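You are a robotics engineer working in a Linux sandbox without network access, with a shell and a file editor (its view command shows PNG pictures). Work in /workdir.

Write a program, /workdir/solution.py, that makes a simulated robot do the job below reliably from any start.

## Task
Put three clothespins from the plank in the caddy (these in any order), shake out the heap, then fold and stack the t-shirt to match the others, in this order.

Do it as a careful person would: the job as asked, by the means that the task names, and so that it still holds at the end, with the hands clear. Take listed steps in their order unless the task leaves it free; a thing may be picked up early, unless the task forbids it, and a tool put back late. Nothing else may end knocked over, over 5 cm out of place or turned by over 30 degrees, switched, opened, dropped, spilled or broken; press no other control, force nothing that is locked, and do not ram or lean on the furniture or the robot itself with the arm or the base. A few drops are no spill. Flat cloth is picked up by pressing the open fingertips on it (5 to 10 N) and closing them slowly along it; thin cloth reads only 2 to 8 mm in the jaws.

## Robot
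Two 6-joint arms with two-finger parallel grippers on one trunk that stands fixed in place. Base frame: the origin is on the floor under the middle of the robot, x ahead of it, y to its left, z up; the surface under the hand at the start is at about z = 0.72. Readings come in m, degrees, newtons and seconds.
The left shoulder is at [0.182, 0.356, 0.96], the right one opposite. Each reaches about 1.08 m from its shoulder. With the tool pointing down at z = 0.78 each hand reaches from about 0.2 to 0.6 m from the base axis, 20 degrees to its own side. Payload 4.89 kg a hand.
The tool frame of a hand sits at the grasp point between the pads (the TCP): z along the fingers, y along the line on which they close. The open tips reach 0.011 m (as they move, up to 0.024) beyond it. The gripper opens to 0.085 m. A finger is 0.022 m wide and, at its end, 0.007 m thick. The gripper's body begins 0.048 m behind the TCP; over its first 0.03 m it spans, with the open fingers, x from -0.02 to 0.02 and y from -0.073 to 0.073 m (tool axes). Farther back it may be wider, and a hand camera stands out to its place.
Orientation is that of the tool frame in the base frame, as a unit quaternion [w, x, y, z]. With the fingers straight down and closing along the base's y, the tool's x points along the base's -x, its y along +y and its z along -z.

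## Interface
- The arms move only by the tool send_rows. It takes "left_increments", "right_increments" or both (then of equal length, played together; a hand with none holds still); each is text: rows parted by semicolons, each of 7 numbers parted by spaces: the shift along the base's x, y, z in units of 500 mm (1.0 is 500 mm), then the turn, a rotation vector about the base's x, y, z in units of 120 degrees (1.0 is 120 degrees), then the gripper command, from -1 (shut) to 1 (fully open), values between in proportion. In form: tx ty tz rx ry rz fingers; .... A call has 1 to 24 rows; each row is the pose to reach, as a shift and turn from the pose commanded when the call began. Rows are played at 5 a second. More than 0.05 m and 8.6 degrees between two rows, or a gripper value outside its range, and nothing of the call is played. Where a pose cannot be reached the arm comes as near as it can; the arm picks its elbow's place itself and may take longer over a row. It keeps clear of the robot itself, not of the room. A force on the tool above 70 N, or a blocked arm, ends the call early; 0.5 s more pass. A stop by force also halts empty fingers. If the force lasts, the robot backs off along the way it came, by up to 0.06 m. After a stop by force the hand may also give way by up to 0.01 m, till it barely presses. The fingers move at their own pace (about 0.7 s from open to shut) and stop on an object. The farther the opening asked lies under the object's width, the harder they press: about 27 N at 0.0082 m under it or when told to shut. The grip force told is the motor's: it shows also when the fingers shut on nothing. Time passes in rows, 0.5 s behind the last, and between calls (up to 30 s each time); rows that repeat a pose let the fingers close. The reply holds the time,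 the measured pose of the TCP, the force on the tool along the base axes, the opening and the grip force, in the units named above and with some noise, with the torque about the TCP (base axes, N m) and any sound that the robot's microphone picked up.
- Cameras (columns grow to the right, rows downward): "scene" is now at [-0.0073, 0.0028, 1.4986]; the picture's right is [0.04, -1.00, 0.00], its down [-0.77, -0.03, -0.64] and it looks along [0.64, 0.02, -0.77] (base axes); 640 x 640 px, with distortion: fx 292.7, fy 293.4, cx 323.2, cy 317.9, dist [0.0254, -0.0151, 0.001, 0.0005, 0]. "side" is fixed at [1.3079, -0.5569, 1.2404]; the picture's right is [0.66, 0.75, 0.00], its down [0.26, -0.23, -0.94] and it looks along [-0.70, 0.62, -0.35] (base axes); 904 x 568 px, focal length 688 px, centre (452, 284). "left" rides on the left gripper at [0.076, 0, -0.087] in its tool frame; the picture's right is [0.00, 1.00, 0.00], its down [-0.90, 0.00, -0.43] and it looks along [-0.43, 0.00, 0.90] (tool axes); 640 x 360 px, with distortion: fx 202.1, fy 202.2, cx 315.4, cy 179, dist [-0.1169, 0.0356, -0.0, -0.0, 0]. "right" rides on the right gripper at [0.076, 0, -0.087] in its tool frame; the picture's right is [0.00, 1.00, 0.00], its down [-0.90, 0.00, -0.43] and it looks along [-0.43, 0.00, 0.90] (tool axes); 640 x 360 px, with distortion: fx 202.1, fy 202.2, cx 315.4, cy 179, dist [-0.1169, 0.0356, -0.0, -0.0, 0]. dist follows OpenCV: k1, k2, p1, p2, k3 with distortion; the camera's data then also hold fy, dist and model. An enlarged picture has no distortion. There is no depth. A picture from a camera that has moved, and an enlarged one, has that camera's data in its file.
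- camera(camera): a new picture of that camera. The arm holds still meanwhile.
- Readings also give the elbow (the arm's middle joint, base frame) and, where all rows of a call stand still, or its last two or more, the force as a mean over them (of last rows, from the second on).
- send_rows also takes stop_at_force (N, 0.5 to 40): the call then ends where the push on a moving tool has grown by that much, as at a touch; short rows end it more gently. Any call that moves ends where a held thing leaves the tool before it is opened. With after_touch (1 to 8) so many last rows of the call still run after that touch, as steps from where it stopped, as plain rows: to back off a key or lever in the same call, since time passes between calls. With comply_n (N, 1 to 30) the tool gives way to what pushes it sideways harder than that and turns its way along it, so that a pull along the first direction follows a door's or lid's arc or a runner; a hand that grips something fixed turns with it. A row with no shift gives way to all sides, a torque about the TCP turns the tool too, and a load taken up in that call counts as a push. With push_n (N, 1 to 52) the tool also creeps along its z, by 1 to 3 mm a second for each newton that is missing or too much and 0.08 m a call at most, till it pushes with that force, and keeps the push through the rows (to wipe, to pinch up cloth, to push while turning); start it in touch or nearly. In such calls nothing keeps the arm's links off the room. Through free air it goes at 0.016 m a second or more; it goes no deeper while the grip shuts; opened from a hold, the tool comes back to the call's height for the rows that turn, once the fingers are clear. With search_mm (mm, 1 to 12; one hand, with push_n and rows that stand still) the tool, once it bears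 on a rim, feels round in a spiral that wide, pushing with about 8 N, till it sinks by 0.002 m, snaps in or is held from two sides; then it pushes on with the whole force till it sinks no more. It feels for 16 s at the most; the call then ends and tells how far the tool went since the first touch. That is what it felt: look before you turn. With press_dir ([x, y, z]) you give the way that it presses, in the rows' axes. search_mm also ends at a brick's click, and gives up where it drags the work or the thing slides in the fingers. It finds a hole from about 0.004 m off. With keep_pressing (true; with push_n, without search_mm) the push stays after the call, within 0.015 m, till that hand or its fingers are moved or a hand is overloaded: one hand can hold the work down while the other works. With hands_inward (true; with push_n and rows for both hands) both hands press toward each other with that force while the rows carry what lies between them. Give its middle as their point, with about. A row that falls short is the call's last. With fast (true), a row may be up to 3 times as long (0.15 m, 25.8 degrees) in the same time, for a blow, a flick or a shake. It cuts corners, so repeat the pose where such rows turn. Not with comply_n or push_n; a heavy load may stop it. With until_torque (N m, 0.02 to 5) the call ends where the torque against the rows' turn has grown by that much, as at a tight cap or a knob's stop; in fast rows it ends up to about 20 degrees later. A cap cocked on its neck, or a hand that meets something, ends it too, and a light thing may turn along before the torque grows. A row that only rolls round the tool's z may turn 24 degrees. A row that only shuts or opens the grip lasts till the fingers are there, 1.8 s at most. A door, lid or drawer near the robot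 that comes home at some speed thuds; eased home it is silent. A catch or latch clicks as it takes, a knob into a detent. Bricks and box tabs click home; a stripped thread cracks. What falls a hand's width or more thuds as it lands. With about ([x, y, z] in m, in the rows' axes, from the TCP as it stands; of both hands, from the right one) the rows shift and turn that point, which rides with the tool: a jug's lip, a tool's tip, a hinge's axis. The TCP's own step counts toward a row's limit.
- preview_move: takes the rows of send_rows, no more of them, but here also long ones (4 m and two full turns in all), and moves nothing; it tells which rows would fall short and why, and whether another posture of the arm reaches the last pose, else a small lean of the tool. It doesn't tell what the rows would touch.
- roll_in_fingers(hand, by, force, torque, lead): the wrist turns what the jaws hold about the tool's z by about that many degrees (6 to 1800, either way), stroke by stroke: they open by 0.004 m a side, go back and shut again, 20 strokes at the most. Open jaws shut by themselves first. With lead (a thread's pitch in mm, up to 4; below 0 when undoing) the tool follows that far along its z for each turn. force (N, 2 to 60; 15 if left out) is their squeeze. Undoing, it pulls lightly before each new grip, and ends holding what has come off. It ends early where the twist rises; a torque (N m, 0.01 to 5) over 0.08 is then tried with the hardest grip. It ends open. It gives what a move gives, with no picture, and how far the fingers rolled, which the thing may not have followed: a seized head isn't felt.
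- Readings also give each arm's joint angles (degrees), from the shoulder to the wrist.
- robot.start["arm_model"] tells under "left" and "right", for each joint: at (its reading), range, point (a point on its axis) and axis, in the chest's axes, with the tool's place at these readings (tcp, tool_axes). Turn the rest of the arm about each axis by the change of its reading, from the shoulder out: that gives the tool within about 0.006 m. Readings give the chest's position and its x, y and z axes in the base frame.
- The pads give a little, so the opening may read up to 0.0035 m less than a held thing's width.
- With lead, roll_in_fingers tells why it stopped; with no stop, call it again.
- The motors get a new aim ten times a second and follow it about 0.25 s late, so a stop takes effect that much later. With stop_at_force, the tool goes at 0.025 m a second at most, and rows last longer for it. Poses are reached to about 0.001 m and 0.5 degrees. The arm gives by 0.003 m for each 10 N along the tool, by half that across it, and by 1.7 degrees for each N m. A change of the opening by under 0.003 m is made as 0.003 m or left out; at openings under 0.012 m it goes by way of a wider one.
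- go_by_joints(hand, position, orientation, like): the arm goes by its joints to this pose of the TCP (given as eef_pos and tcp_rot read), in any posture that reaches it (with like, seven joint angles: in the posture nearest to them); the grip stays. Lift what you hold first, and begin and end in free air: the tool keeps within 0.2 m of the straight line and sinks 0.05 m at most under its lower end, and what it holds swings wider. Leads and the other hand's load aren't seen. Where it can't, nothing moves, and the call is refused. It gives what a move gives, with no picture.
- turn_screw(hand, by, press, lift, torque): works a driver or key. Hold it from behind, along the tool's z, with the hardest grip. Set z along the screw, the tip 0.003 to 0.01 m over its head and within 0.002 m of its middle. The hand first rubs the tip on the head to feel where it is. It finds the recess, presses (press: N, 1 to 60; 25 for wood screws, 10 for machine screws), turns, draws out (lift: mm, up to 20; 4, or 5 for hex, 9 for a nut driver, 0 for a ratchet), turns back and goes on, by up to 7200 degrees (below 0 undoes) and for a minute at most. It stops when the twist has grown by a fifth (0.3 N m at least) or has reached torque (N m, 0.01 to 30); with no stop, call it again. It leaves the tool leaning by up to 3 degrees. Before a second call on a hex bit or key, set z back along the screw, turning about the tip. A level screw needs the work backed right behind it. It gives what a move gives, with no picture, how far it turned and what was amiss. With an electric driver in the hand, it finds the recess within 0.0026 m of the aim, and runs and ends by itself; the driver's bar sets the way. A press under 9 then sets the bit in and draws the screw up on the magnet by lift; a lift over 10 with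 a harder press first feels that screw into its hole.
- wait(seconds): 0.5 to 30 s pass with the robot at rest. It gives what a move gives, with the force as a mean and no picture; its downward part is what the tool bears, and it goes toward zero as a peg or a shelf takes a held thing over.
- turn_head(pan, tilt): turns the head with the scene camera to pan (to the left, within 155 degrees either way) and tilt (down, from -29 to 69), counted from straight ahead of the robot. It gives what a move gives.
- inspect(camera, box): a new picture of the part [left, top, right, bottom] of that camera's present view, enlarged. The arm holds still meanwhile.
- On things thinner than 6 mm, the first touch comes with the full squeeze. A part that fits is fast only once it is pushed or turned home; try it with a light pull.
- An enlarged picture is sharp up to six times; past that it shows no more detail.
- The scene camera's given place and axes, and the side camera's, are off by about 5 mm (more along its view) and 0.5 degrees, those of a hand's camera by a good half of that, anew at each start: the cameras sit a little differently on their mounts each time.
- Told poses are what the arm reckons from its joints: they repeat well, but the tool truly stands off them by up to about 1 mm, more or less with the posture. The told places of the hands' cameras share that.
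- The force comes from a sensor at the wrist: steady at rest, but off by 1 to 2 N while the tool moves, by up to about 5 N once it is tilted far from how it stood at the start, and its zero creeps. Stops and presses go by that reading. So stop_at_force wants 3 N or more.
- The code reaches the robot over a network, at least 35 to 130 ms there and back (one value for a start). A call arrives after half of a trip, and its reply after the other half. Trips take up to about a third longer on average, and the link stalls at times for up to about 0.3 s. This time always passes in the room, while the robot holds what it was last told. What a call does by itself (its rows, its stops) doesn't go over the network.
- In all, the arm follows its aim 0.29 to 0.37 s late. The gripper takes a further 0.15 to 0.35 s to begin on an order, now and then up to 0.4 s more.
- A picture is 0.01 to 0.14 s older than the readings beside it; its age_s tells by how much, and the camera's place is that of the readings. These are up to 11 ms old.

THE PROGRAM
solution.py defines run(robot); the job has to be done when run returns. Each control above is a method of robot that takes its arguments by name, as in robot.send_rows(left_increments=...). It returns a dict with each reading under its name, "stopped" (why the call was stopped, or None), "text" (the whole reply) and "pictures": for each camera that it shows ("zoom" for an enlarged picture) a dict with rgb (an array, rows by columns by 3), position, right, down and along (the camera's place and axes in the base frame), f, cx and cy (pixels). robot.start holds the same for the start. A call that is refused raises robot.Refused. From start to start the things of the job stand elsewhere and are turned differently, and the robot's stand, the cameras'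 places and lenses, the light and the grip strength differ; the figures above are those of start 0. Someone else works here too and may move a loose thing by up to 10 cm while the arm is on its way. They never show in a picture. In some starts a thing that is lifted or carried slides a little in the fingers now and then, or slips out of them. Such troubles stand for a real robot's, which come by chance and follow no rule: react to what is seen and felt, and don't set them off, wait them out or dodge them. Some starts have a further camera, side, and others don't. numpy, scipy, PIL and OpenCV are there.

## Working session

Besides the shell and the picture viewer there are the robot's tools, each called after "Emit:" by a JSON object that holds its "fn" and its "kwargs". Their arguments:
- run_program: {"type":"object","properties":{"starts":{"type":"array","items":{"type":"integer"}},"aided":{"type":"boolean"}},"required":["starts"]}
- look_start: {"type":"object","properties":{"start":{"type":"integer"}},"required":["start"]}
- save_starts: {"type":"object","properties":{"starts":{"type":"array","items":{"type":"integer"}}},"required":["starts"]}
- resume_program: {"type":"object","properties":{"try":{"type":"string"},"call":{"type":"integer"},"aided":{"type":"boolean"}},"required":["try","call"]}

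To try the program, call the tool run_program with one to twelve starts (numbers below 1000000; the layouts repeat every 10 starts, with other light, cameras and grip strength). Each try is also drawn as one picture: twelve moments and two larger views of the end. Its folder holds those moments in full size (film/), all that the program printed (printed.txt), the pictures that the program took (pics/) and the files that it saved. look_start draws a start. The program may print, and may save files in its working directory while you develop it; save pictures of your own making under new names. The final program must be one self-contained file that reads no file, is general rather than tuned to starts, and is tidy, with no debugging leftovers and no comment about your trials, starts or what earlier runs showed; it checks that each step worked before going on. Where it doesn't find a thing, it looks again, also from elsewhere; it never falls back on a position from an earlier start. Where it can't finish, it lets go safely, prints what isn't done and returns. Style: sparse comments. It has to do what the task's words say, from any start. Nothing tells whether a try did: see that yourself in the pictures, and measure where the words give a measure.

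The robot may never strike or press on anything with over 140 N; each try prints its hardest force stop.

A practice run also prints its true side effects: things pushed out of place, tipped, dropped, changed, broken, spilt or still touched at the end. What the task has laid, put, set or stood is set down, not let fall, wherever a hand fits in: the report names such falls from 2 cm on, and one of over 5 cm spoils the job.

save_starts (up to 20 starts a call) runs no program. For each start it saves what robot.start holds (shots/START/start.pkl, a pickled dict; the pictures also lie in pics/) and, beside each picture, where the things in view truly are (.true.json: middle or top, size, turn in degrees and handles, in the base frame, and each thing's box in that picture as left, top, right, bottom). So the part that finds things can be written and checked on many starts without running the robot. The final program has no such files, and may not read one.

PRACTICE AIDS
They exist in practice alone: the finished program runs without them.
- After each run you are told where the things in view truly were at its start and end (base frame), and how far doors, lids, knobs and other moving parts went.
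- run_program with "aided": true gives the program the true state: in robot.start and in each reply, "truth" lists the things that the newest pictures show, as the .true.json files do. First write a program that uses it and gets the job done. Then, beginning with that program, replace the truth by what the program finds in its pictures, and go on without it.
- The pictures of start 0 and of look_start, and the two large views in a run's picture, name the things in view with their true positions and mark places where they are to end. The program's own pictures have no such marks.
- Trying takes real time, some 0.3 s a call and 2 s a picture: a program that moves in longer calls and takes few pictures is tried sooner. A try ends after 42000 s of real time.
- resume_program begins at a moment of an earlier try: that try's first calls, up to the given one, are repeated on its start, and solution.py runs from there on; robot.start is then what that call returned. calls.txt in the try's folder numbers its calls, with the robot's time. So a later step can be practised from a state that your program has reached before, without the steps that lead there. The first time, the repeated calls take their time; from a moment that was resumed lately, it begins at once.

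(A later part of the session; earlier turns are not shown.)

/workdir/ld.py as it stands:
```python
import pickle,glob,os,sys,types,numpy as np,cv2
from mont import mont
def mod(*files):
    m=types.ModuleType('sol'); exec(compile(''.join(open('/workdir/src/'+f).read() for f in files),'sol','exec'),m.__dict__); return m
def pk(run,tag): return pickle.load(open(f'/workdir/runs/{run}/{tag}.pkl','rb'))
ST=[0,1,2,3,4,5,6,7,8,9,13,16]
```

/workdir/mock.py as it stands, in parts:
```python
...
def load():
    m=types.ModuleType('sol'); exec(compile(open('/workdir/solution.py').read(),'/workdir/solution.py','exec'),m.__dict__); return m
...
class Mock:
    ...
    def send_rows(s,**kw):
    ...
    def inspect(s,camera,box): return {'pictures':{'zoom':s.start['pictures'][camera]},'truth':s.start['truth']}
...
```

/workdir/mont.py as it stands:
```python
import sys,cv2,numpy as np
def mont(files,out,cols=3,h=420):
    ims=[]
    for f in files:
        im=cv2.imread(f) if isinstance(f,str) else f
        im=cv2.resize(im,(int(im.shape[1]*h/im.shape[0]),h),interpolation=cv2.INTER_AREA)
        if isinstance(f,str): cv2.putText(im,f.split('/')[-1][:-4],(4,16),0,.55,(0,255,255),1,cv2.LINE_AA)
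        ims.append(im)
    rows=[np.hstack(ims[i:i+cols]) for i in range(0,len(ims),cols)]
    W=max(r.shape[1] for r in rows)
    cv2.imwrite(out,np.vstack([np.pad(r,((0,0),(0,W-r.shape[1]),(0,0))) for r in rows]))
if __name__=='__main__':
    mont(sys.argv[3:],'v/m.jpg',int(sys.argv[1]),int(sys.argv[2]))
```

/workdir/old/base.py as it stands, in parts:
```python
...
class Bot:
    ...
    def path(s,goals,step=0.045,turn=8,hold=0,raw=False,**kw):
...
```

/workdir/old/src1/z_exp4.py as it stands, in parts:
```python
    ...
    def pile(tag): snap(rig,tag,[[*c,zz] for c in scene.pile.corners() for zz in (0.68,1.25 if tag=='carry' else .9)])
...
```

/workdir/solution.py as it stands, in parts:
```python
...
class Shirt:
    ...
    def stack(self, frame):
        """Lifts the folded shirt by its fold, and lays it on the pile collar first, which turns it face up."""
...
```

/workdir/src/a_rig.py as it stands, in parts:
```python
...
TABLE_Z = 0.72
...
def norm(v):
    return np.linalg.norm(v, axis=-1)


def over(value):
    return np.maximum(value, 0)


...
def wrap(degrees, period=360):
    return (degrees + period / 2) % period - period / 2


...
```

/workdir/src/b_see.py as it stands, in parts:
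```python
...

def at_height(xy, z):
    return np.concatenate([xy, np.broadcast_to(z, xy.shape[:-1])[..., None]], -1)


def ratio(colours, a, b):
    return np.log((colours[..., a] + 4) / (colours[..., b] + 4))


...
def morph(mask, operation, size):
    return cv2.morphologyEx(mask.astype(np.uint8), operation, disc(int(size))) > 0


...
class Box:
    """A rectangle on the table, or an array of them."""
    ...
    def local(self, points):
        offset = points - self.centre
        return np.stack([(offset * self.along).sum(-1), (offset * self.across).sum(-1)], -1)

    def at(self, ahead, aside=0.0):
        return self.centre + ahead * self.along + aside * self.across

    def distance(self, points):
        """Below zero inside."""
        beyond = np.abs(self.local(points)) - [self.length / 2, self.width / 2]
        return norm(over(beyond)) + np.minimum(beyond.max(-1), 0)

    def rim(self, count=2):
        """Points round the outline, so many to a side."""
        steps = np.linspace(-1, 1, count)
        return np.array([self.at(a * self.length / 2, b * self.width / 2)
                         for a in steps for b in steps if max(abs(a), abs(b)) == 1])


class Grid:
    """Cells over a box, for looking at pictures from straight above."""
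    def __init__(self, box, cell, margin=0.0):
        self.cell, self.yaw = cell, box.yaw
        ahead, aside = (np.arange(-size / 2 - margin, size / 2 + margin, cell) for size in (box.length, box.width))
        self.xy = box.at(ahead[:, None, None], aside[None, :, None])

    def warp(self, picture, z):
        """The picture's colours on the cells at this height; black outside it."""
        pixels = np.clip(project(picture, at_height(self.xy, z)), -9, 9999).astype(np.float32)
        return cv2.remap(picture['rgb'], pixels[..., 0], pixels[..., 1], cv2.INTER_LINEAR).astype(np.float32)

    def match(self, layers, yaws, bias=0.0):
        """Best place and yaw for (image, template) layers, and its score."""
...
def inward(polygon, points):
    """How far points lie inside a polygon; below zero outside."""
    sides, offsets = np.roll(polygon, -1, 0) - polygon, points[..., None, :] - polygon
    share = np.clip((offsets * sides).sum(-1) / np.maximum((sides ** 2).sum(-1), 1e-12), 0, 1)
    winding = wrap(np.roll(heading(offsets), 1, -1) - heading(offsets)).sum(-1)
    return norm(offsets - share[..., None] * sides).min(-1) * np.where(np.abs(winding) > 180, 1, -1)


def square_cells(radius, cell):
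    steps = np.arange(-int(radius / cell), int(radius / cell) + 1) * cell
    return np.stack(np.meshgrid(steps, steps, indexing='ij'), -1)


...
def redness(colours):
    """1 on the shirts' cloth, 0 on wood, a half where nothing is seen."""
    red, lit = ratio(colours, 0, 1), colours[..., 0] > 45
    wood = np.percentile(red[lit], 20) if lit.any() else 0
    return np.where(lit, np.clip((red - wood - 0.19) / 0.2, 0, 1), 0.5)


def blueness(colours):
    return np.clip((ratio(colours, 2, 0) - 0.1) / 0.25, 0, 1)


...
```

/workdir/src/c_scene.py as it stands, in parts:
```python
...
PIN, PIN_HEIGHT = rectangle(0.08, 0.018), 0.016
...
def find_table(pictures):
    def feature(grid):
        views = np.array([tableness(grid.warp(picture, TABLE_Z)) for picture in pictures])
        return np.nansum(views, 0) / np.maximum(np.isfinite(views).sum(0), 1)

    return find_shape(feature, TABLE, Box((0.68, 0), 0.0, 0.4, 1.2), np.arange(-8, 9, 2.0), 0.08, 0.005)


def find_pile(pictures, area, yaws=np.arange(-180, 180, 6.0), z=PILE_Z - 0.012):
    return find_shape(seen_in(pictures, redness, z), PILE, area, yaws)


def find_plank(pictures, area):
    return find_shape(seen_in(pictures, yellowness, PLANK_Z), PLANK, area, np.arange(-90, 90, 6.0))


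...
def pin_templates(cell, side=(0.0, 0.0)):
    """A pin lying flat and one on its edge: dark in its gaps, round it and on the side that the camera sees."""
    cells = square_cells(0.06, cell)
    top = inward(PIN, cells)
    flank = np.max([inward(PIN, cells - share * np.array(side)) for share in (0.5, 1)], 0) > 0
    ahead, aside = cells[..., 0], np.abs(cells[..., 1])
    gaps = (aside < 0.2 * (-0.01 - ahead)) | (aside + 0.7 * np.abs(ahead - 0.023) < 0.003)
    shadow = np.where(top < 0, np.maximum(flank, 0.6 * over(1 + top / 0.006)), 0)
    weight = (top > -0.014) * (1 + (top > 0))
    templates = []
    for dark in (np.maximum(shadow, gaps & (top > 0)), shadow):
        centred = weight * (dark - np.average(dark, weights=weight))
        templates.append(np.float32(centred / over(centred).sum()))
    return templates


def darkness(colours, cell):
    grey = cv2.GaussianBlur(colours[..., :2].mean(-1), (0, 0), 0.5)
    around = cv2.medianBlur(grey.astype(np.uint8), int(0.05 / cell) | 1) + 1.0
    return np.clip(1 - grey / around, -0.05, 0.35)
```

View /workdir/v/m.jpg

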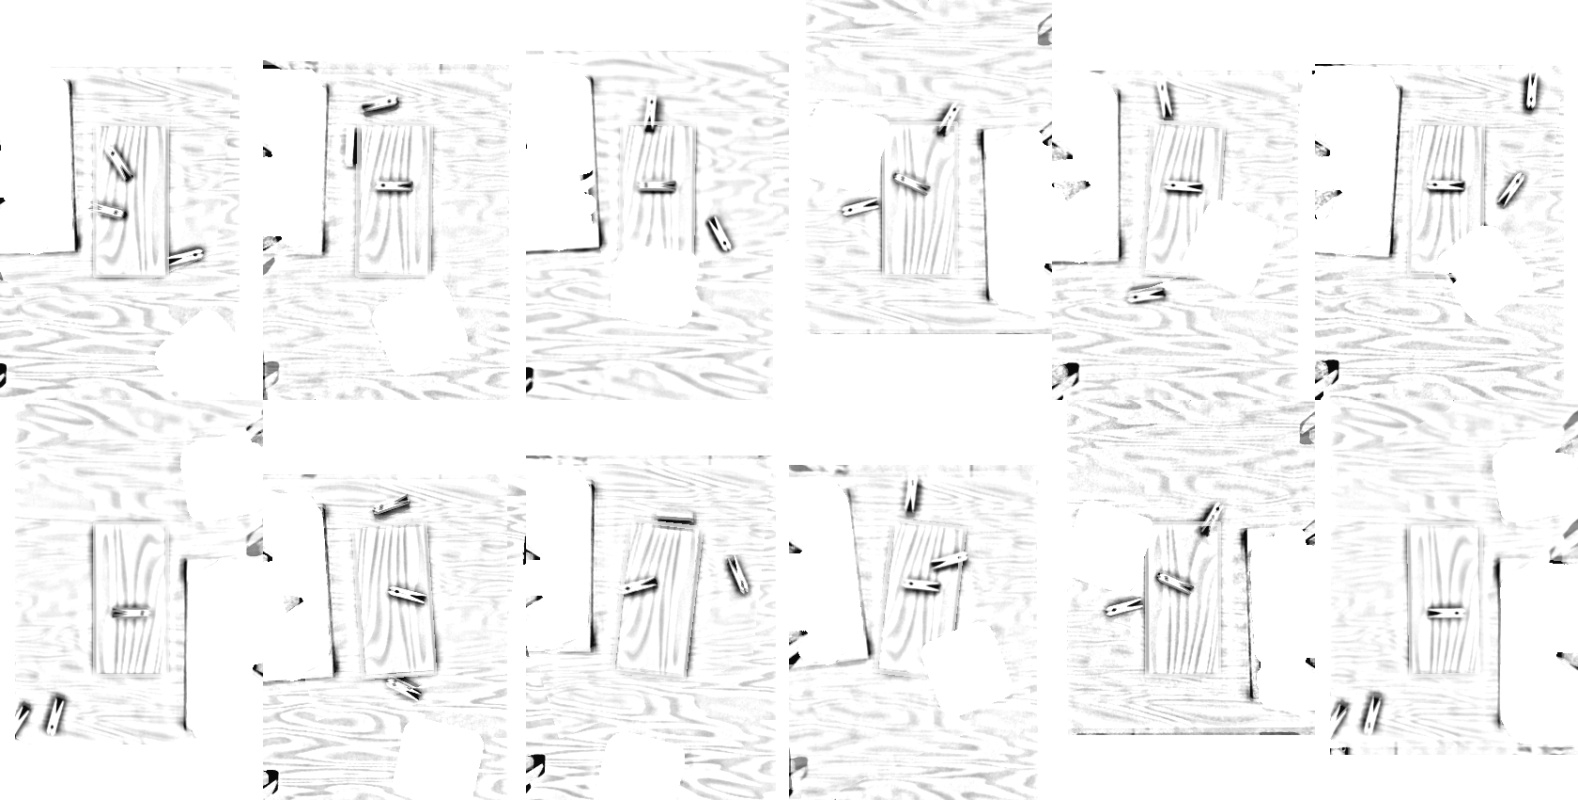

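```bash
cd /workdir; python3 - <<'E'
s=open('src/c_scene.py').read()
i=s.index('def darkness')
s=s[:i]+'''def darkness(colours, cell):
    grey = cv2.GaussianBlur(colours[..., :2].mean(-1), (0, 0), 0.5)
    around = cv2.medianBlur(grey.astype(np.uint8), int(0.05 / cell) | 1) + 1.0
    return np.clip(1 - grey / around, -0.05, 0.25)


def pin_shadows(scene, grid, pictures, z):
    """Darkness on the bare wood, as a mean of the pictures that see it."""
    total, count = 0, 0
    for picture in pictures:
        colours = grid.warp(picture, z)
        hidden = morph((redness(colours) > 0.6) | (blueness(colours) > 0.5) | (colours.sum(-1) == 0), cv2.MORPH_OPEN, 0.02 / grid.cell)
        clear = ~morph(hidden, cv2.MORPH_DILATE, 0.02 / grid.cell)
        total, count = total + darkness(colours, grid.cell) * clear, count + clear
    board = Box(scene.pile.at(-0.01), scene.pile.yaw, 0.39, 0.31)
    wood = (scene.table.distance(grid.xy) < -0.006) & (board.distance(grid.xy) > 0.02)
    return total / np.maximum(count, 1) * wood * np.where(np.abs(scene.plank.distance(grid.xy) - 0.002) < 0.004, 0.5, 1)


def find_pins(scene, pictures, area, most):
    """Pins in the area, the clearest first, each with its score."""
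    grid = Grid(area, 0.002, 0.06)
    dark, (flat, on_edge) = pin_shadows(scene, grid, pictures, TABLE_Z + 0.022), pin_templates(grid.cell)
    bias, pins = -9.0 * (area.distance(grid.xy) > 0), []
    for _ in range(most):
        pin, score = max(grid.match([(dark, flat)], np.arange(0, 360, 10), bias),
                         grid.match([(dark, on_edge)], np.arange(0, 180, 10), bias), key=lambda found: found[1])
        pin = Box(pin.centre, pin.yaw, *np.ptp(PIN, axis=0))
        bias[pin.distance(grid.xy) < 0.012] = -9
        pins.append((pin, score))
    return pins


'''
open('src/c_scene.py','w').write(s)
E
cat > /tmp/t2.py <<'E'
import sys,time; sys.path.insert(0,'/workdir')
from ld import *
M=mod('a_rig.py','b_see.py','c_scene.py','x_debug.py'); globals().update({k:v for k,v in vars(M).items() if k[0]!='_'})
for k in ST:
    S=lambda:0; R='013_start%d'%k
    P=[pk(R,t)[0] for t in ('high_l','high_r','high_s')]; S.table,_=find_table(P); Z=[pk(R,t)[0] for t in ('midz0','midz1')]; S.plank,_=find_plank(P,S.table); S.pile,_=find_pile(P,S.table)
    for z in Z: z['rgb']=z['rgb'][:int(len(z['rgb'])*212/230)].copy()
    S.plank,sc=find_plank([pk(R,t)[0] for t in ('mid0','mid1')],Box(S.plank.centre,0.,.06,.06))
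    pins={}
    for t in ('high_s','midz0','midz1'):
        for q in pk(R,t)[1]:
            if q['name']=='clothespin': pins[tuple(q['centre'])]=q
    o='%2d'%k; t0=time.time()
    for B,s in find_pins(S,Z,Box(S.plank.centre,0.,.85,.56),5):
        q=min(pins.values(),key=lambda q:norm(B.centre-q['centre'][:2])); e=Box(q['centre'][:2],q['yaw']).local(B.centre)
        o+=' | %.3f '%s+('%s %3.0f'%((e*1000).round(),wrap(B.yaw-q['yaw'],180)) if norm(e)<.03 else 'FALSE %s'%B.centre.round(2))
    print(o,'%.1fs'%(time.time()-t0))
E
python3 /tmp/t2.py
```

```text
 0 | 0.130 [-1.  1.]  -3 | 0.121 [-2. -2.]  -4 | 0.094 FALSE [0.92 0.4 ] | 0.093 FALSE [0.88 0.44] | 0.093 FALSE [0.79 0.45] 2.8s
 1 | 0.147 [0. 1.]   1 | 0.109 [6. 4.]   4 | 0.108 FALSE [0.81 0.38] | 0.104 [ 0. -6.]  -3 | 0.098 FALSE [0.92 0.38] 2.8s
 2 | 0.160 [1. 1.]   2 | 0.125 [-4. -1.]  -6 | 0.107 FALSE [ 0.9  -0.04] | 0.100 [-2.  1.]   0 | 0.099 FALSE [0.91 0.02] 2.8s
 3 | 0.135 [-1.  5.]   1 | 0.118 [ 1. -4.]  -5 | 0.100 FALSE [ 0.66 -0.57] | 0.100 FALSE [ 0.67 -0.54] | 0.099 FALSE [ 0.7  -0.53] 2.8s
 4 | 0.151 [-8. -1.]   2 | 0.145 [-5. -5.]  -1 | 0.143 [-2. -1.]   4 | 0.119 FALSE [0.47 0.53] | 0.113 FALSE [0.48 0.5 ] 2.8s
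 5 | 0.166 [-1. -3.]   1 | 0.141 [ 1. -1.]  -4 | 0.113 FALSE [1.13 0.2 ] | 0.105 FALSE [0.87 0.32] | 0.101 FALSE [1.05 0.17] 2.8s
 6 | 0.143 [-6. -0.]   2 | 0.138 [-4. -2.]  -4 | 0.104 FALSE [ 0.37 -0.38] | 0.103 FALSE [ 0.37 -0.41] | 0.102 FALSE [ 0.28 -0.43] 2.9s
 7 | 0.127 [-3.  0.]   5 | 0.114 [-3. -3.]  -3 | 0.098 FALSE [0.6  0.08] | 0.097 FALSE [0.62 0.07] | 0.096 FALSE [0.82 0.06] 2.9s
 8 | 0.122 [-0. -5.]  -3 | 0.122 [ 0. -2.]   5 | 0.101 FALSE [0.93 0.27] | 0.099 FALSE [0.88 0.4 ] | 0.098 FALSE [0.84 0.51] 2.9s
 9 | 0.133 [1. 2.]  -3 | 0.126 [-11.  -2.]  -3 | 0.121 [-5.  1.]   4 | 0.101 FALSE [1.05 0.6 ] | 0.100 [-10. -23.]  27 3.0s
13 | 0.124 [0. 6.]   1 | 0.109 [-1. -5.]  -5 | 0.106 [ 4. -3.]   4 | 0.102 FALSE [ 0.68 -0.53] | 0.102 FALSE [ 0.7  -0.53] 3.0s
16 | 0.168 [-4. -0.]  -1 | 0.140 [-8. -1.]   2 | 0.121 [-8. -3.]  -4 | 0.101 FALSE [ 0.28 -0.43] | 0.098 FALSE [ 0.38 -0.39] 3.0s
```

```bash
cd /workdir; cat >> /tmp/t2.py <<'E'
    g=Grid(Box(S.plank.centre,0.,.85,.4),.002); D=pin_shadows(S,g,Z,.742); im=cv2.cvtColor(np.clip(255-D*900,0,255).astype(np.uint8),cv2.COLOR_GRAY2BGR)
    for i,(B,s) in enumerate(F): cv2.polylines(im,[np.round((B.rim()[[0,1,3,2]]-g.xy[0,0])/g.cell).astype(np.int32)[:,::-1].copy()],True,(0,160,0) if i<3 else (0,0,255),1)
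    ims.append(im[::-1,::-1].copy())
T=pin_templates(.002); print([(t.sum(),t.max(),t.min()) for t in T])
ims+=[cv2.cvtColor(np.clip(128+t*6000,0,255).astype(np.uint8),cv2.COLOR_GRAY2BGR) for t in T]
mont(ims,'v/m.jpg',7,425)
E
sed -i 's/^for k in ST:/ims=[]\nfor k in ST:/; s/for B,s in find_pins(S,Z,Box(S.plank.centre,0.,.85,.56),5):/F=find_pins(S,Z,Box(S.plank.centre,0.,.85,.56),5)\n    for B,s in F:/' /tmp/t2.py; python3 /tmp/t2.py | tail -1
```

```text
[(np.float32(4.4703484e-08), np.float32(0.012442593), np.float32(-0.0017055809)), (np.float32(2.142042e-08), np.float32(0.0073221065), np.float32(-0.0015974441))]
```

View /workdir/v/m.jpg

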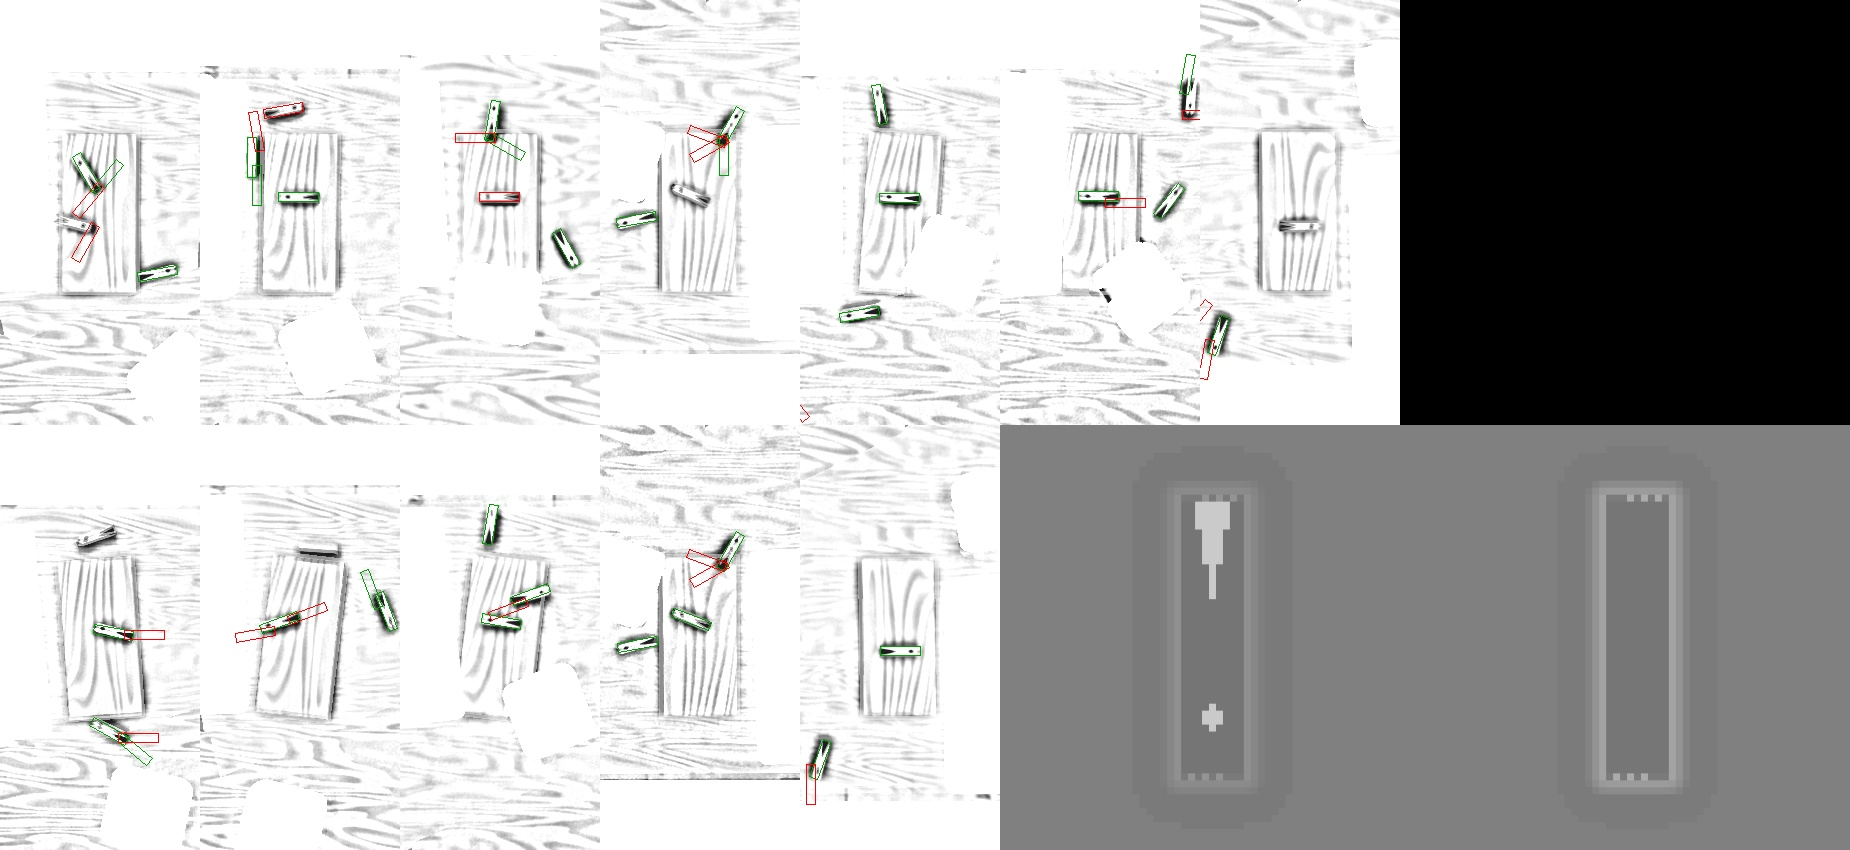

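```bash
cd /workdir; python3 - <<'E'
s=open('src/c_scene.py').read()
s=s.replace("shadow = np.where(top < 0, np.maximum(flank, 0.6 * over(1 + top / 0.006)), 0)","shadow = np.where(top < 0, np.maximum(flank, 0.8 * over(1 + top / 0.009)), 0)")
s=s.replace("weight = (top > -0.014) * (1 + (top > 0))","weight = top > -0.016")
s=s.replace("np.maximum(shadow, gaps & (top > 0))","np.maximum(shadow, 0.8 * gaps * (top > 0))")
s=s.replace("cells = square_cells(0.06, cell)\n    top = inward(PIN, cells)","cells = square_cells(0.063, cell)\n    top = inward(PIN, cells) + 0.0005")
s=s.replace("bias[pin.distance(grid.xy) < 0.012] = -9","dark[pin.distance(grid.xy) < 0.01] = 0")
open('src/c_scene.py','w').write(s)
E
python3 /tmp/t2.py
```

```text
 0 | 0.117 [-1.  1.]  -3 | 0.103 [-2. -2.]  -4 | 0.079 [ 3. -2.]  -6 | 0.046 FALSE [0.76 0.35] | 0.047 FALSE [0.86 0.35] 2.8s
 1 | 0.125 [2. 1.]   1 | 0.096 [4. 4.]   4 | 0.079 [ 0. -6.]  -3 | 0.056 [12. 15.]   4 | 0.055 FALSE [0.72 0.29] 2.8s
 2 | 0.140 [1. 1.]   2 | 0.104 [2. 3.]   0 | 0.093 [-2. -0.]  -6 | 0.051 FALSE [ 0.69 -0.1 ] | 0.049 FALSE [ 0.73 -0.03] 2.7s
 3 | 0.094 [-1. -4.]  -5 | 0.093 [1. 6.]   1 | 0.083 [ 5. -1.]   4 | 0.056 FALSE [ 0.6  -0.42] | 0.055 FALSE [ 0.47 -0.44] 2.8s
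 4 | 0.120 [-0. -1.]   4 | 0.116 [-5. -5.]  -1 | 0.101 [-8. -1.]   2 | 0.075 FALSE [0.47 0.53] | 0.052 FALSE [0.83 0.31] 2.9s
 5 | 0.139 [ 1. -3.]   1 | 0.122 [ 1. -1.]  -4 | 0.120 [10. -0.]   4 | 0.057 FALSE [0.82 0.37] | 0.057 FALSE [0.98 0.42] 2.9s
 6 | 0.127 [-2. -2.]  -4 | 0.106 [-6. -0.]   2 | 0.095 [ 2. -1.]  -1 | 0.058 FALSE [ 0.68 -0.54] | 0.054 FALSE [ 0.61 -0.61] 3.0s
 7 | 0.097 [-5. -0.]   5 | 0.077 [-1. -2.]  -3 | 0.067 [-3.  5.]   2 | 0.062 FALSE [0.7  0.08] | 0.050 FALSE [0.78 0.17] 3.0s
 8 | 0.125 [-0. -5.]  -3 | 0.098 [ 2. -3.]  -5 | 0.066 [-1. -4.]   4 | 0.065 FALSE [1.13 0.67] | 0.057 FALSE [0.71 0.36] 3.0s
 9 | 0.106 [3. 3.]  -3 | 0.097 [-11.  -2.]  -3 | 0.095 [-1. -0.]   4 | 0.056 FALSE [0.73 0.34] | 0.045 FALSE [0.74 0.25] 2.9s
13 | 0.098 [ 4. -3.]   4 | 0.093 [2. 7.]   1 | 0.092 [-3. -5.]  -5 | 0.061 FALSE [ 0.63 -0.45] | 0.054 FALSE [ 0.43 -0.56] 2.9s
16 | 0.132 [-2. -0.]  -1 | 0.114 [-8. -3.]  -4 | 0.104 [-11.  -1.]   2 | 0.052 FALSE [ 0.61 -0.61] | 0.051 FALSE [ 0.67 -0.54] 3.0s
[(np.float32(0.0), np.float32(0.003939543), np.float32(-0.0011721486)), (np.float32(3.3527613e-08), np.float32(0.004409368), np.float32(-0.0011148014))]
```

```bash
cd /workdir; cat > src/a_rig.py <<'E'
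"""Clothespins into the caddy; then the t-shirt is shaken out, folded and put on its pile."""
import itertools

import cv2
import numpy as np
from scipy.spatial.transform import Rotation

HANDS = ('left', 'right')
SIDE = {'left': 1, 'right': -1}
OTHER = {'left': 'right', 'right': 'left'}
AXIS = {hand: np.array([0.06, 0.42 * SIDE[hand]]) for hand in HANDS}
SHOULDER_Z, TABLE_Z = 0.96, 0.72
TIP, OPEN = 0.024, 0.085
UP = np.array([0.0, 0.0, 1.0])
DOWN = Rotation.from_matrix(np.diag([-1.0, 1.0, -1.0]))
TRAVEL, CARRY, LAY, FINE = 0.125, 0.085, 0.05, 0.025


class Trouble(Exception):
    """A step did not work."""


def norm(v):
    return np.linalg.norm(v, axis=-1)


def dot(a, b):
    return (a * b).sum(-1)


def over(value):
    return np.maximum(value, 0)


def unit(v):
    return v / np.maximum(norm(v), 1e-9)[..., None]


def heading(v):
    return np.degrees(np.arctan2(v[..., 1], v[..., 0]))


def toward(degrees):
    return np.stack([np.cos(np.radians(degrees)), np.sin(np.radians(degrees))], -1)


def sine(degrees):
    return np.sin(np.radians(degrees))


def left_of(v):
    return np.stack([-v[..., 1], v[..., 0]], -1)


def wrap(degrees, period=360):
    return (degrees + period / 2) % period - period / 2


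def at_height(xy, z):
    return np.concatenate([xy, np.broadcast_to(z, xy.shape[:-1])[..., None]], -1)


def combinations(*values):
    return [a.ravel().astype(float) for a in np.meshgrid(*values, indexing='ij')]


def to(xy=(None, None), z=None, yaw=None, tilt=(None, None), gap=None):
    """Poses of the shut fingertips; tilt is the way they point, in degrees. What is left out stays."""
    xy, tilt = np.array(xy, float), np.array(tilt, float)
    parts = xy[..., 0], xy[..., 1], z, yaw, tilt[..., 0], tilt[..., 1], gap
    return np.stack(np.broadcast_arrays(*(np.array(part, float) for part in parts)), -1)


def finger_axis(tilt):
    angle = np.radians(norm(tilt))[..., None]
    return np.concatenate([unit(tilt) * np.sin(angle), -np.cos(angle)], -1)


def rotation(pose):
    lean = Rotation.from_rotvec([pose[5], -pose[4], 0], degrees=True)
    return lean * Rotation.from_euler('z', pose[3], degrees=True) * DOWN


def tcp(pose):
    return pose[:3] - TIP * finger_axis(pose[4:6])


def reach(hand, xy):
    return norm(xy - AXIS[hand])


def natural_yaw(hand, yaw, xy):
    """The same yaw, counted the way that the wrist turns to it."""
    radial = heading(xy - AXIS[hand]) + 9 * SIDE[hand]
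    return radial + wrap(yaw - radial)


def arm_plane(hand, xy):
    aside = np.degrees(np.arcsin(0.134 / np.maximum(reach(hand, xy), 0.135)))
    return toward(heading(xy - AXIS[hand]) + SIDE[hand] * aside)


def wrist_of(hand, tip, tilt):
    """The last two joints, the arm's plane, and the span from shoulder to wrist, which may be 0.13 to 0.817 m."""
    axis = finger_axis(tilt)
    flange = tip - (0.242 + TIP) * axis
    ahead = arm_plane(hand, flange[..., :2])
    wrist = flange - 0.1 * unit(np.cross(axis, at_height(left_of(ahead), 0)))
    out = dot(wrist[..., :2] - AXIS[hand], ahead)
    return flange, wrist, ahead, np.hypot(out, wrist[..., 2] - SHOULDER_Z) * np.sign(out + 0.05)


def strain(hand, tip, tilt):
    span = wrist_of(hand, tip, tilt)[3]
    return 1500 * over(span - 0.79) + 20000 * over(span - 0.811) + 6000 * over(0.17 - span)


def within_reach(hand, poses, step=1.0):
    """Tilts each pose outward or inward as far as the arm needs to get there."""
    extra = np.arange(-45.0, 140, step)
    tilts = poses[:, None, 4:6] + extra[:, None] * arm_plane(hand, poses[:, None, :2])
    best = (np.abs(extra) + strain(hand, poses[:, None, :3], tilts)).argmin(1)
    poses = poses.copy()
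    poses[:, 4:6] = tilts[np.arange(len(poses)), best]
    return poses


def skeleton(hand, poses):
    """Balls (x, y, z, radius) that cover the arm down to the fingers, and the last joint's angle."""
    tip, axis = poses[..., :3], finger_axis(poses[..., 4:6])
    flange, wrist, ahead, span = wrist_of(hand, tip, poses[..., 4:6])
    level = at_height(toward(poses[..., 3]), 0)
    front = level - (dot(level, axis) / (1 - axis[..., 2]))[..., None] * (axis - UP)
    side = np.cross(front, axis)
    shoulder = at_height(AXIS[hand], SHOULDER_Z) + 0 * tip
    span = np.clip(span, 0.1, 0.816)
    rise = np.arcsin(np.clip((wrist[..., 2] - SHOULDER_Z) / span, -1, 1)) + np.arccos((0.027 + span ** 2) / (0.85 * span))
    elbow = shoulder + 0.425 * at_height(ahead * np.cos(rise)[..., None], np.sin(rise))
    offset = -0.134 * SIDE[hand] * at_height(left_of(ahead), 0)
    palm, camera = tip - 0.085 * axis, tip - 0.111 * axis - 0.076 * front
    links = [(shoulder - 0.2 * UP, shoulder, 0.08, 3), (shoulder + offset, elbow + offset, 0.065, 6), (elbow, wrist - offset, 0.055, 6),
             (wrist - offset / 2, wrist, 0.05, 2), (flange, tip - 0.125 * axis, 0.045, 4),
             (palm - 0.045 * side, palm + 0.045 * side, 0.022, 4), (camera, camera, 0.028, 1)]
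    balls = [at_height(a + share * (b - a), radius) for a, b, radius, count in links for share in np.linspace(0, 1, count)]
    last = unit(flange - wrist)
    twist = np.degrees(np.arctan2(dot(np.cross(front, last), axis), dot(last, front)))
    wanted = poses[..., 3] - heading(ahead)
    return np.stack(balls, -2), wanted + wrap(twist - wanted)


def apart(a, b):
    """Least gap between two sets of balls."""
    return (norm(a[..., :, None, :3] - b[..., None, :, :3]) - a[..., :, None, 3] - b[..., None, :, 3]).min((-1, -2))


class Rig:
    """Both arms, moved along straight legs between poses."""

    def __init__(self, robot):
        self.robot, self.read = robot, robot.start
        self.sent = {hand: self.measured(hand) for hand in HANDS}
        self.pose = {hand: pose.copy() for hand, pose in self.sent.items()}
        self.unsure = set()

    def measured(self, hand):
        w, x, y, z = self.read[hand + '_tcp_rot']
        turn = Rotation.from_quat([x, y, z, w])
        axis = turn.apply(UP)
        tip = np.array(self.read[hand + '_eef_pos']) + TIP * axis
        tilt = unit(axis[:2]) * np.degrees(np.arccos(np.clip(-axis[2], -1, 1)))
        yaw = (Rotation.from_rotvec([tilt[1], -tilt[0], 0], degrees=True).inv() * turn * DOWN).as_rotvec(degrees=True)[2]
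        gap = 0 if self.read[hand + '_gripper_force'] > 1.5 else self.gap(hand)
        return to(tip[:2], tip[2], natural_yaw(hand, yaw, tip[:2]), tilt, gap)

    def gap(self, hand):
        return self.read[hand + '_finger_gap']

    def force(self, hand):
        return np.array(self.read[hand + '_force'], float)

    def holds(self, hand):
        return self.pose[hand][6] == 0 and self.gap(hand) > 0.0012

    def picture(self, camera, box=None):
        if box:
            return self.robot.inspect(camera=camera, box=box)['pictures']['zoom']
        return self.robot.camera(camera=camera)['pictures'][camera]

    def rows(self, legs, scale):
        """Each leg gives poses by hand, and may give its 'pace' (m a row) or its least number of 'rows'."""
        now, last, rows = dict(self.pose), dict(self.sent), []
        for leg in legs:
            aim = {h: np.where(np.isnan(leg[h]), now[h], leg[h]) if h in leg else now[h] for h in HANDS}
            count = leg.get('rows', 1)
            for h in HANDS:
                change = aim[h] - now[h]
                count = max(count, norm(change[:3]) / leg.get('pace', TRAVEL), (abs(change[3]) + norm(change[4:6])) / 22)
            share = np.linspace(0, 1, int(np.ceil(count - 1e-6)) + 1)[1:, None]
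            path = {h: within_reach(h, now[h] + share * (aim[h] - now[h])) if h in leg
                    else np.tile(last[h], (len(share), 1)) for h in HANDS}
            for i in range(len(share)):
                size = max(max((rotation(path[h][i]) * rotation(last[h]).inv()).magnitude() / 0.135,
                               norm(tcp(path[h][i]) - tcp(last[h])) / 0.046) for h in HANDS)
                parts = max(int(np.ceil(size / scale)), 1)
                for part in range(1, parts + 1):
                    between = {h: last[h] + part / parts * (path[h][i] - last[h]) for h in HANDS}
                    rows.append({h: np.append(between[h][:6], aim[h][6]) for h in HANDS})
                last = rows[-1]
            now = aim
        return rows, now

    def move(self, *legs, touch=None, press=None):
        """Plays the legs, pressing with a force or until a touch (N); tells whether it touched."""
        hands = [h for h in HANDS if any(h in leg for leg in legs)]
        options = {'stop_at_force': touch} if touch else {'push_n': press} if press else {'fast': True}
        rows, self.pose = self.rows(legs, 3 if 'fast' in options else 1)
        planned = dict(self.sent)
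        for first in range(0, len(rows), 24):
            batch = rows[first:first + 24]
            start = planned if press else self.sent
            text = {h + '_increments': '; '.join(self.row_text(start[h], row[h]) for row in batch) for h in hands}
            self.read = self.robot.send_rows(**text, **options)
            planned, stopped = batch[-1], self.read['stopped']
            for h in hands:
                self.keep_track(h, planned[h], bool(stopped or press))
            if stopped:
                if touch and 'left the tool' not in stopped:
                    return True
                raise Trouble(stopped)
        return False

    def keep_track(self, hand, aim, astray):
        """Rows count from the pose last commanded, which after a stop or a press has to be read off."""
        found = self.measured(hand)
        found[3], found[6] = aim[3] + wrap(found[3] - aim[3]), aim[6]
        free = hand in self.unsure and norm(self.force(hand)) < 3
        self.sent[hand] = found if astray or free or norm(found[:3] - aim[:3]) > 0.02 else aim
        if astray:
            self.pose[hand] = found.copy()
            self.unsure.add(hand)
        elif free:
            self.unsure.discard(hand)

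    @staticmethod
    def row_text(start, pose):
        turn = (rotation(pose) * rotation(start).inv()).as_rotvec(degrees=True)
        values = [*(tcp(pose) - tcp(start)) / 0.5, *turn / 120, np.clip(2 * pose[6] / OPEN - 1, -1, 1)]
        return ' '.join('%.5f' % value for value in values)

    def nearest_yaw(self, hand, yaw, xy, period=180):
        """Of the yaws that are alike, the one that is quickest to turn to and that the wrist allows at xy."""
        options = wrap(yaw, period) + np.arange(-360, 361, period)
        twist = np.abs(options - heading(arm_plane(hand, xy)))
        return options[(np.abs(options - self.pose[hand][3]) + 20 * over(twist - 115)).argmin()]

    def travel(self, hand, pose, clear=TABLE_Z + 0.12):
        """Legs that go up, across and down to a pose."""
        now, high = self.pose[hand], pose.copy()
        high[2] = max(pose[2], clear)
        legs = [{hand: to(z=clear), 'pace': LAY}] if now[2] < clear - 0.01 else []
        return legs + [{hand: high}] + ([{hand: pose, 'pace': LAY}] if pose[2] < clear else [])


E
python3 - <<'E'
s=open('/workdir/src/b_see.py').read()
i=s.index('def at_height'); j=s.index('def ratio')
s=s[:i]+s[j:]
s=s.replace("np.stack([(offset * self.along).sum(-1), (offset * self.across).sum(-1)], -1)","np.stack([dot(offset, self.along), dot(offset, self.across)], -1)")
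s=s.replace("return self.centre + ahead * self.along + aside * self.across","return self.centre + np.asarray(ahead)[..., None] * self.along + np.asarray(aside)[..., None] * self.across")
s=s.replace("box.at(ahead[:, None, None], aside[None, :, None])","box.at(ahead[:, None], aside[None, :])")
s=s.replace("(offsets * sides).sum(-1) / np.maximum((sides ** 2).sum(-1), 1e-12)","dot(offsets, sides) / dot(sides, sides)")
open('/workdir/src/b_see.py','w').write(s)
E
cat > /tmp/t3.py <<'E'
import sys; sys.path.insert(0,'/workdir')
from ld import *; import mock
M=mod('a_rig.py','b_see.py'); rng=np.random.default_rng(0)
s=pickle.load(open('/workdir/shots/0/start.pkl','rb'))
R=type('R',(),{'start':s})(); rig=M.Rig(R)
for h in M.HANDS:
    b,t=M.skeleton(h,rig.pose[h]); print(h,t,s[h+'_joint angles'][-1],b[8],s[h+'_elbow'])
for i in range(6):
    h=M.HANDS[i%2]; p=M.to((.7,rng.uniform(-.3,.3)),.8,rng.uniform(-120,120),rng.uniform(-30,30,2),0); b,t=M.skeleton(h,p); Rr=M.rotation(p)
    L,D,phi=mock.links(h,M.tcp(p),Rr); z=Rr.apply([0,0,1.]); nn=np.array([-np.sin(np.radians(phi)),np.cos(np.radians(phi)),0]); k=np.cross(z,nn); k/=np.linalg.norm(k); x=Rr.apply([1.,0,0])
    print(t.round(1),np.degrees(np.arctan2(np.cross(k,-x)@z,k@-x)).round(1),(p[3]-phi).round(1),(b[-1,:3]-L[-1,:3]).round(4),(b[9,:3]-L[27,:3]).round(4))
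E
python3 /tmp/t3.py
```

```text
left -62.565806460102024 -62.6 [0.12182351 0.24878795 1.36674966 0.065     ] [0.009, 0.3071, 1.3671]
right -22.5112557477512 22.6 [ 0.104085   -0.25667697  1.37226581  0.065     ] [0.1528, -0.3738, 1.372]
-56.8 56.8 -49.3 [0. 0. 0.] [ 0. -0. -0.]
65.8 -65.8 66.7 [0. 0. 0.] [ 0.  0. -0.]
123.0 -123.0 117.2 [0. 0. 0.] [ 0. -0. -0.]
-155.7 155.7 -154.9 [0. 0. 0.] [-0.0019 -0.0018  0.0198]
13.2 -13.2 13.8 [0. 0. 0.] [ 0. -0. -0.]
-87.3 87.3 -86.5 [ 0. -0.  0.] [ 0. -0. -0.]
```

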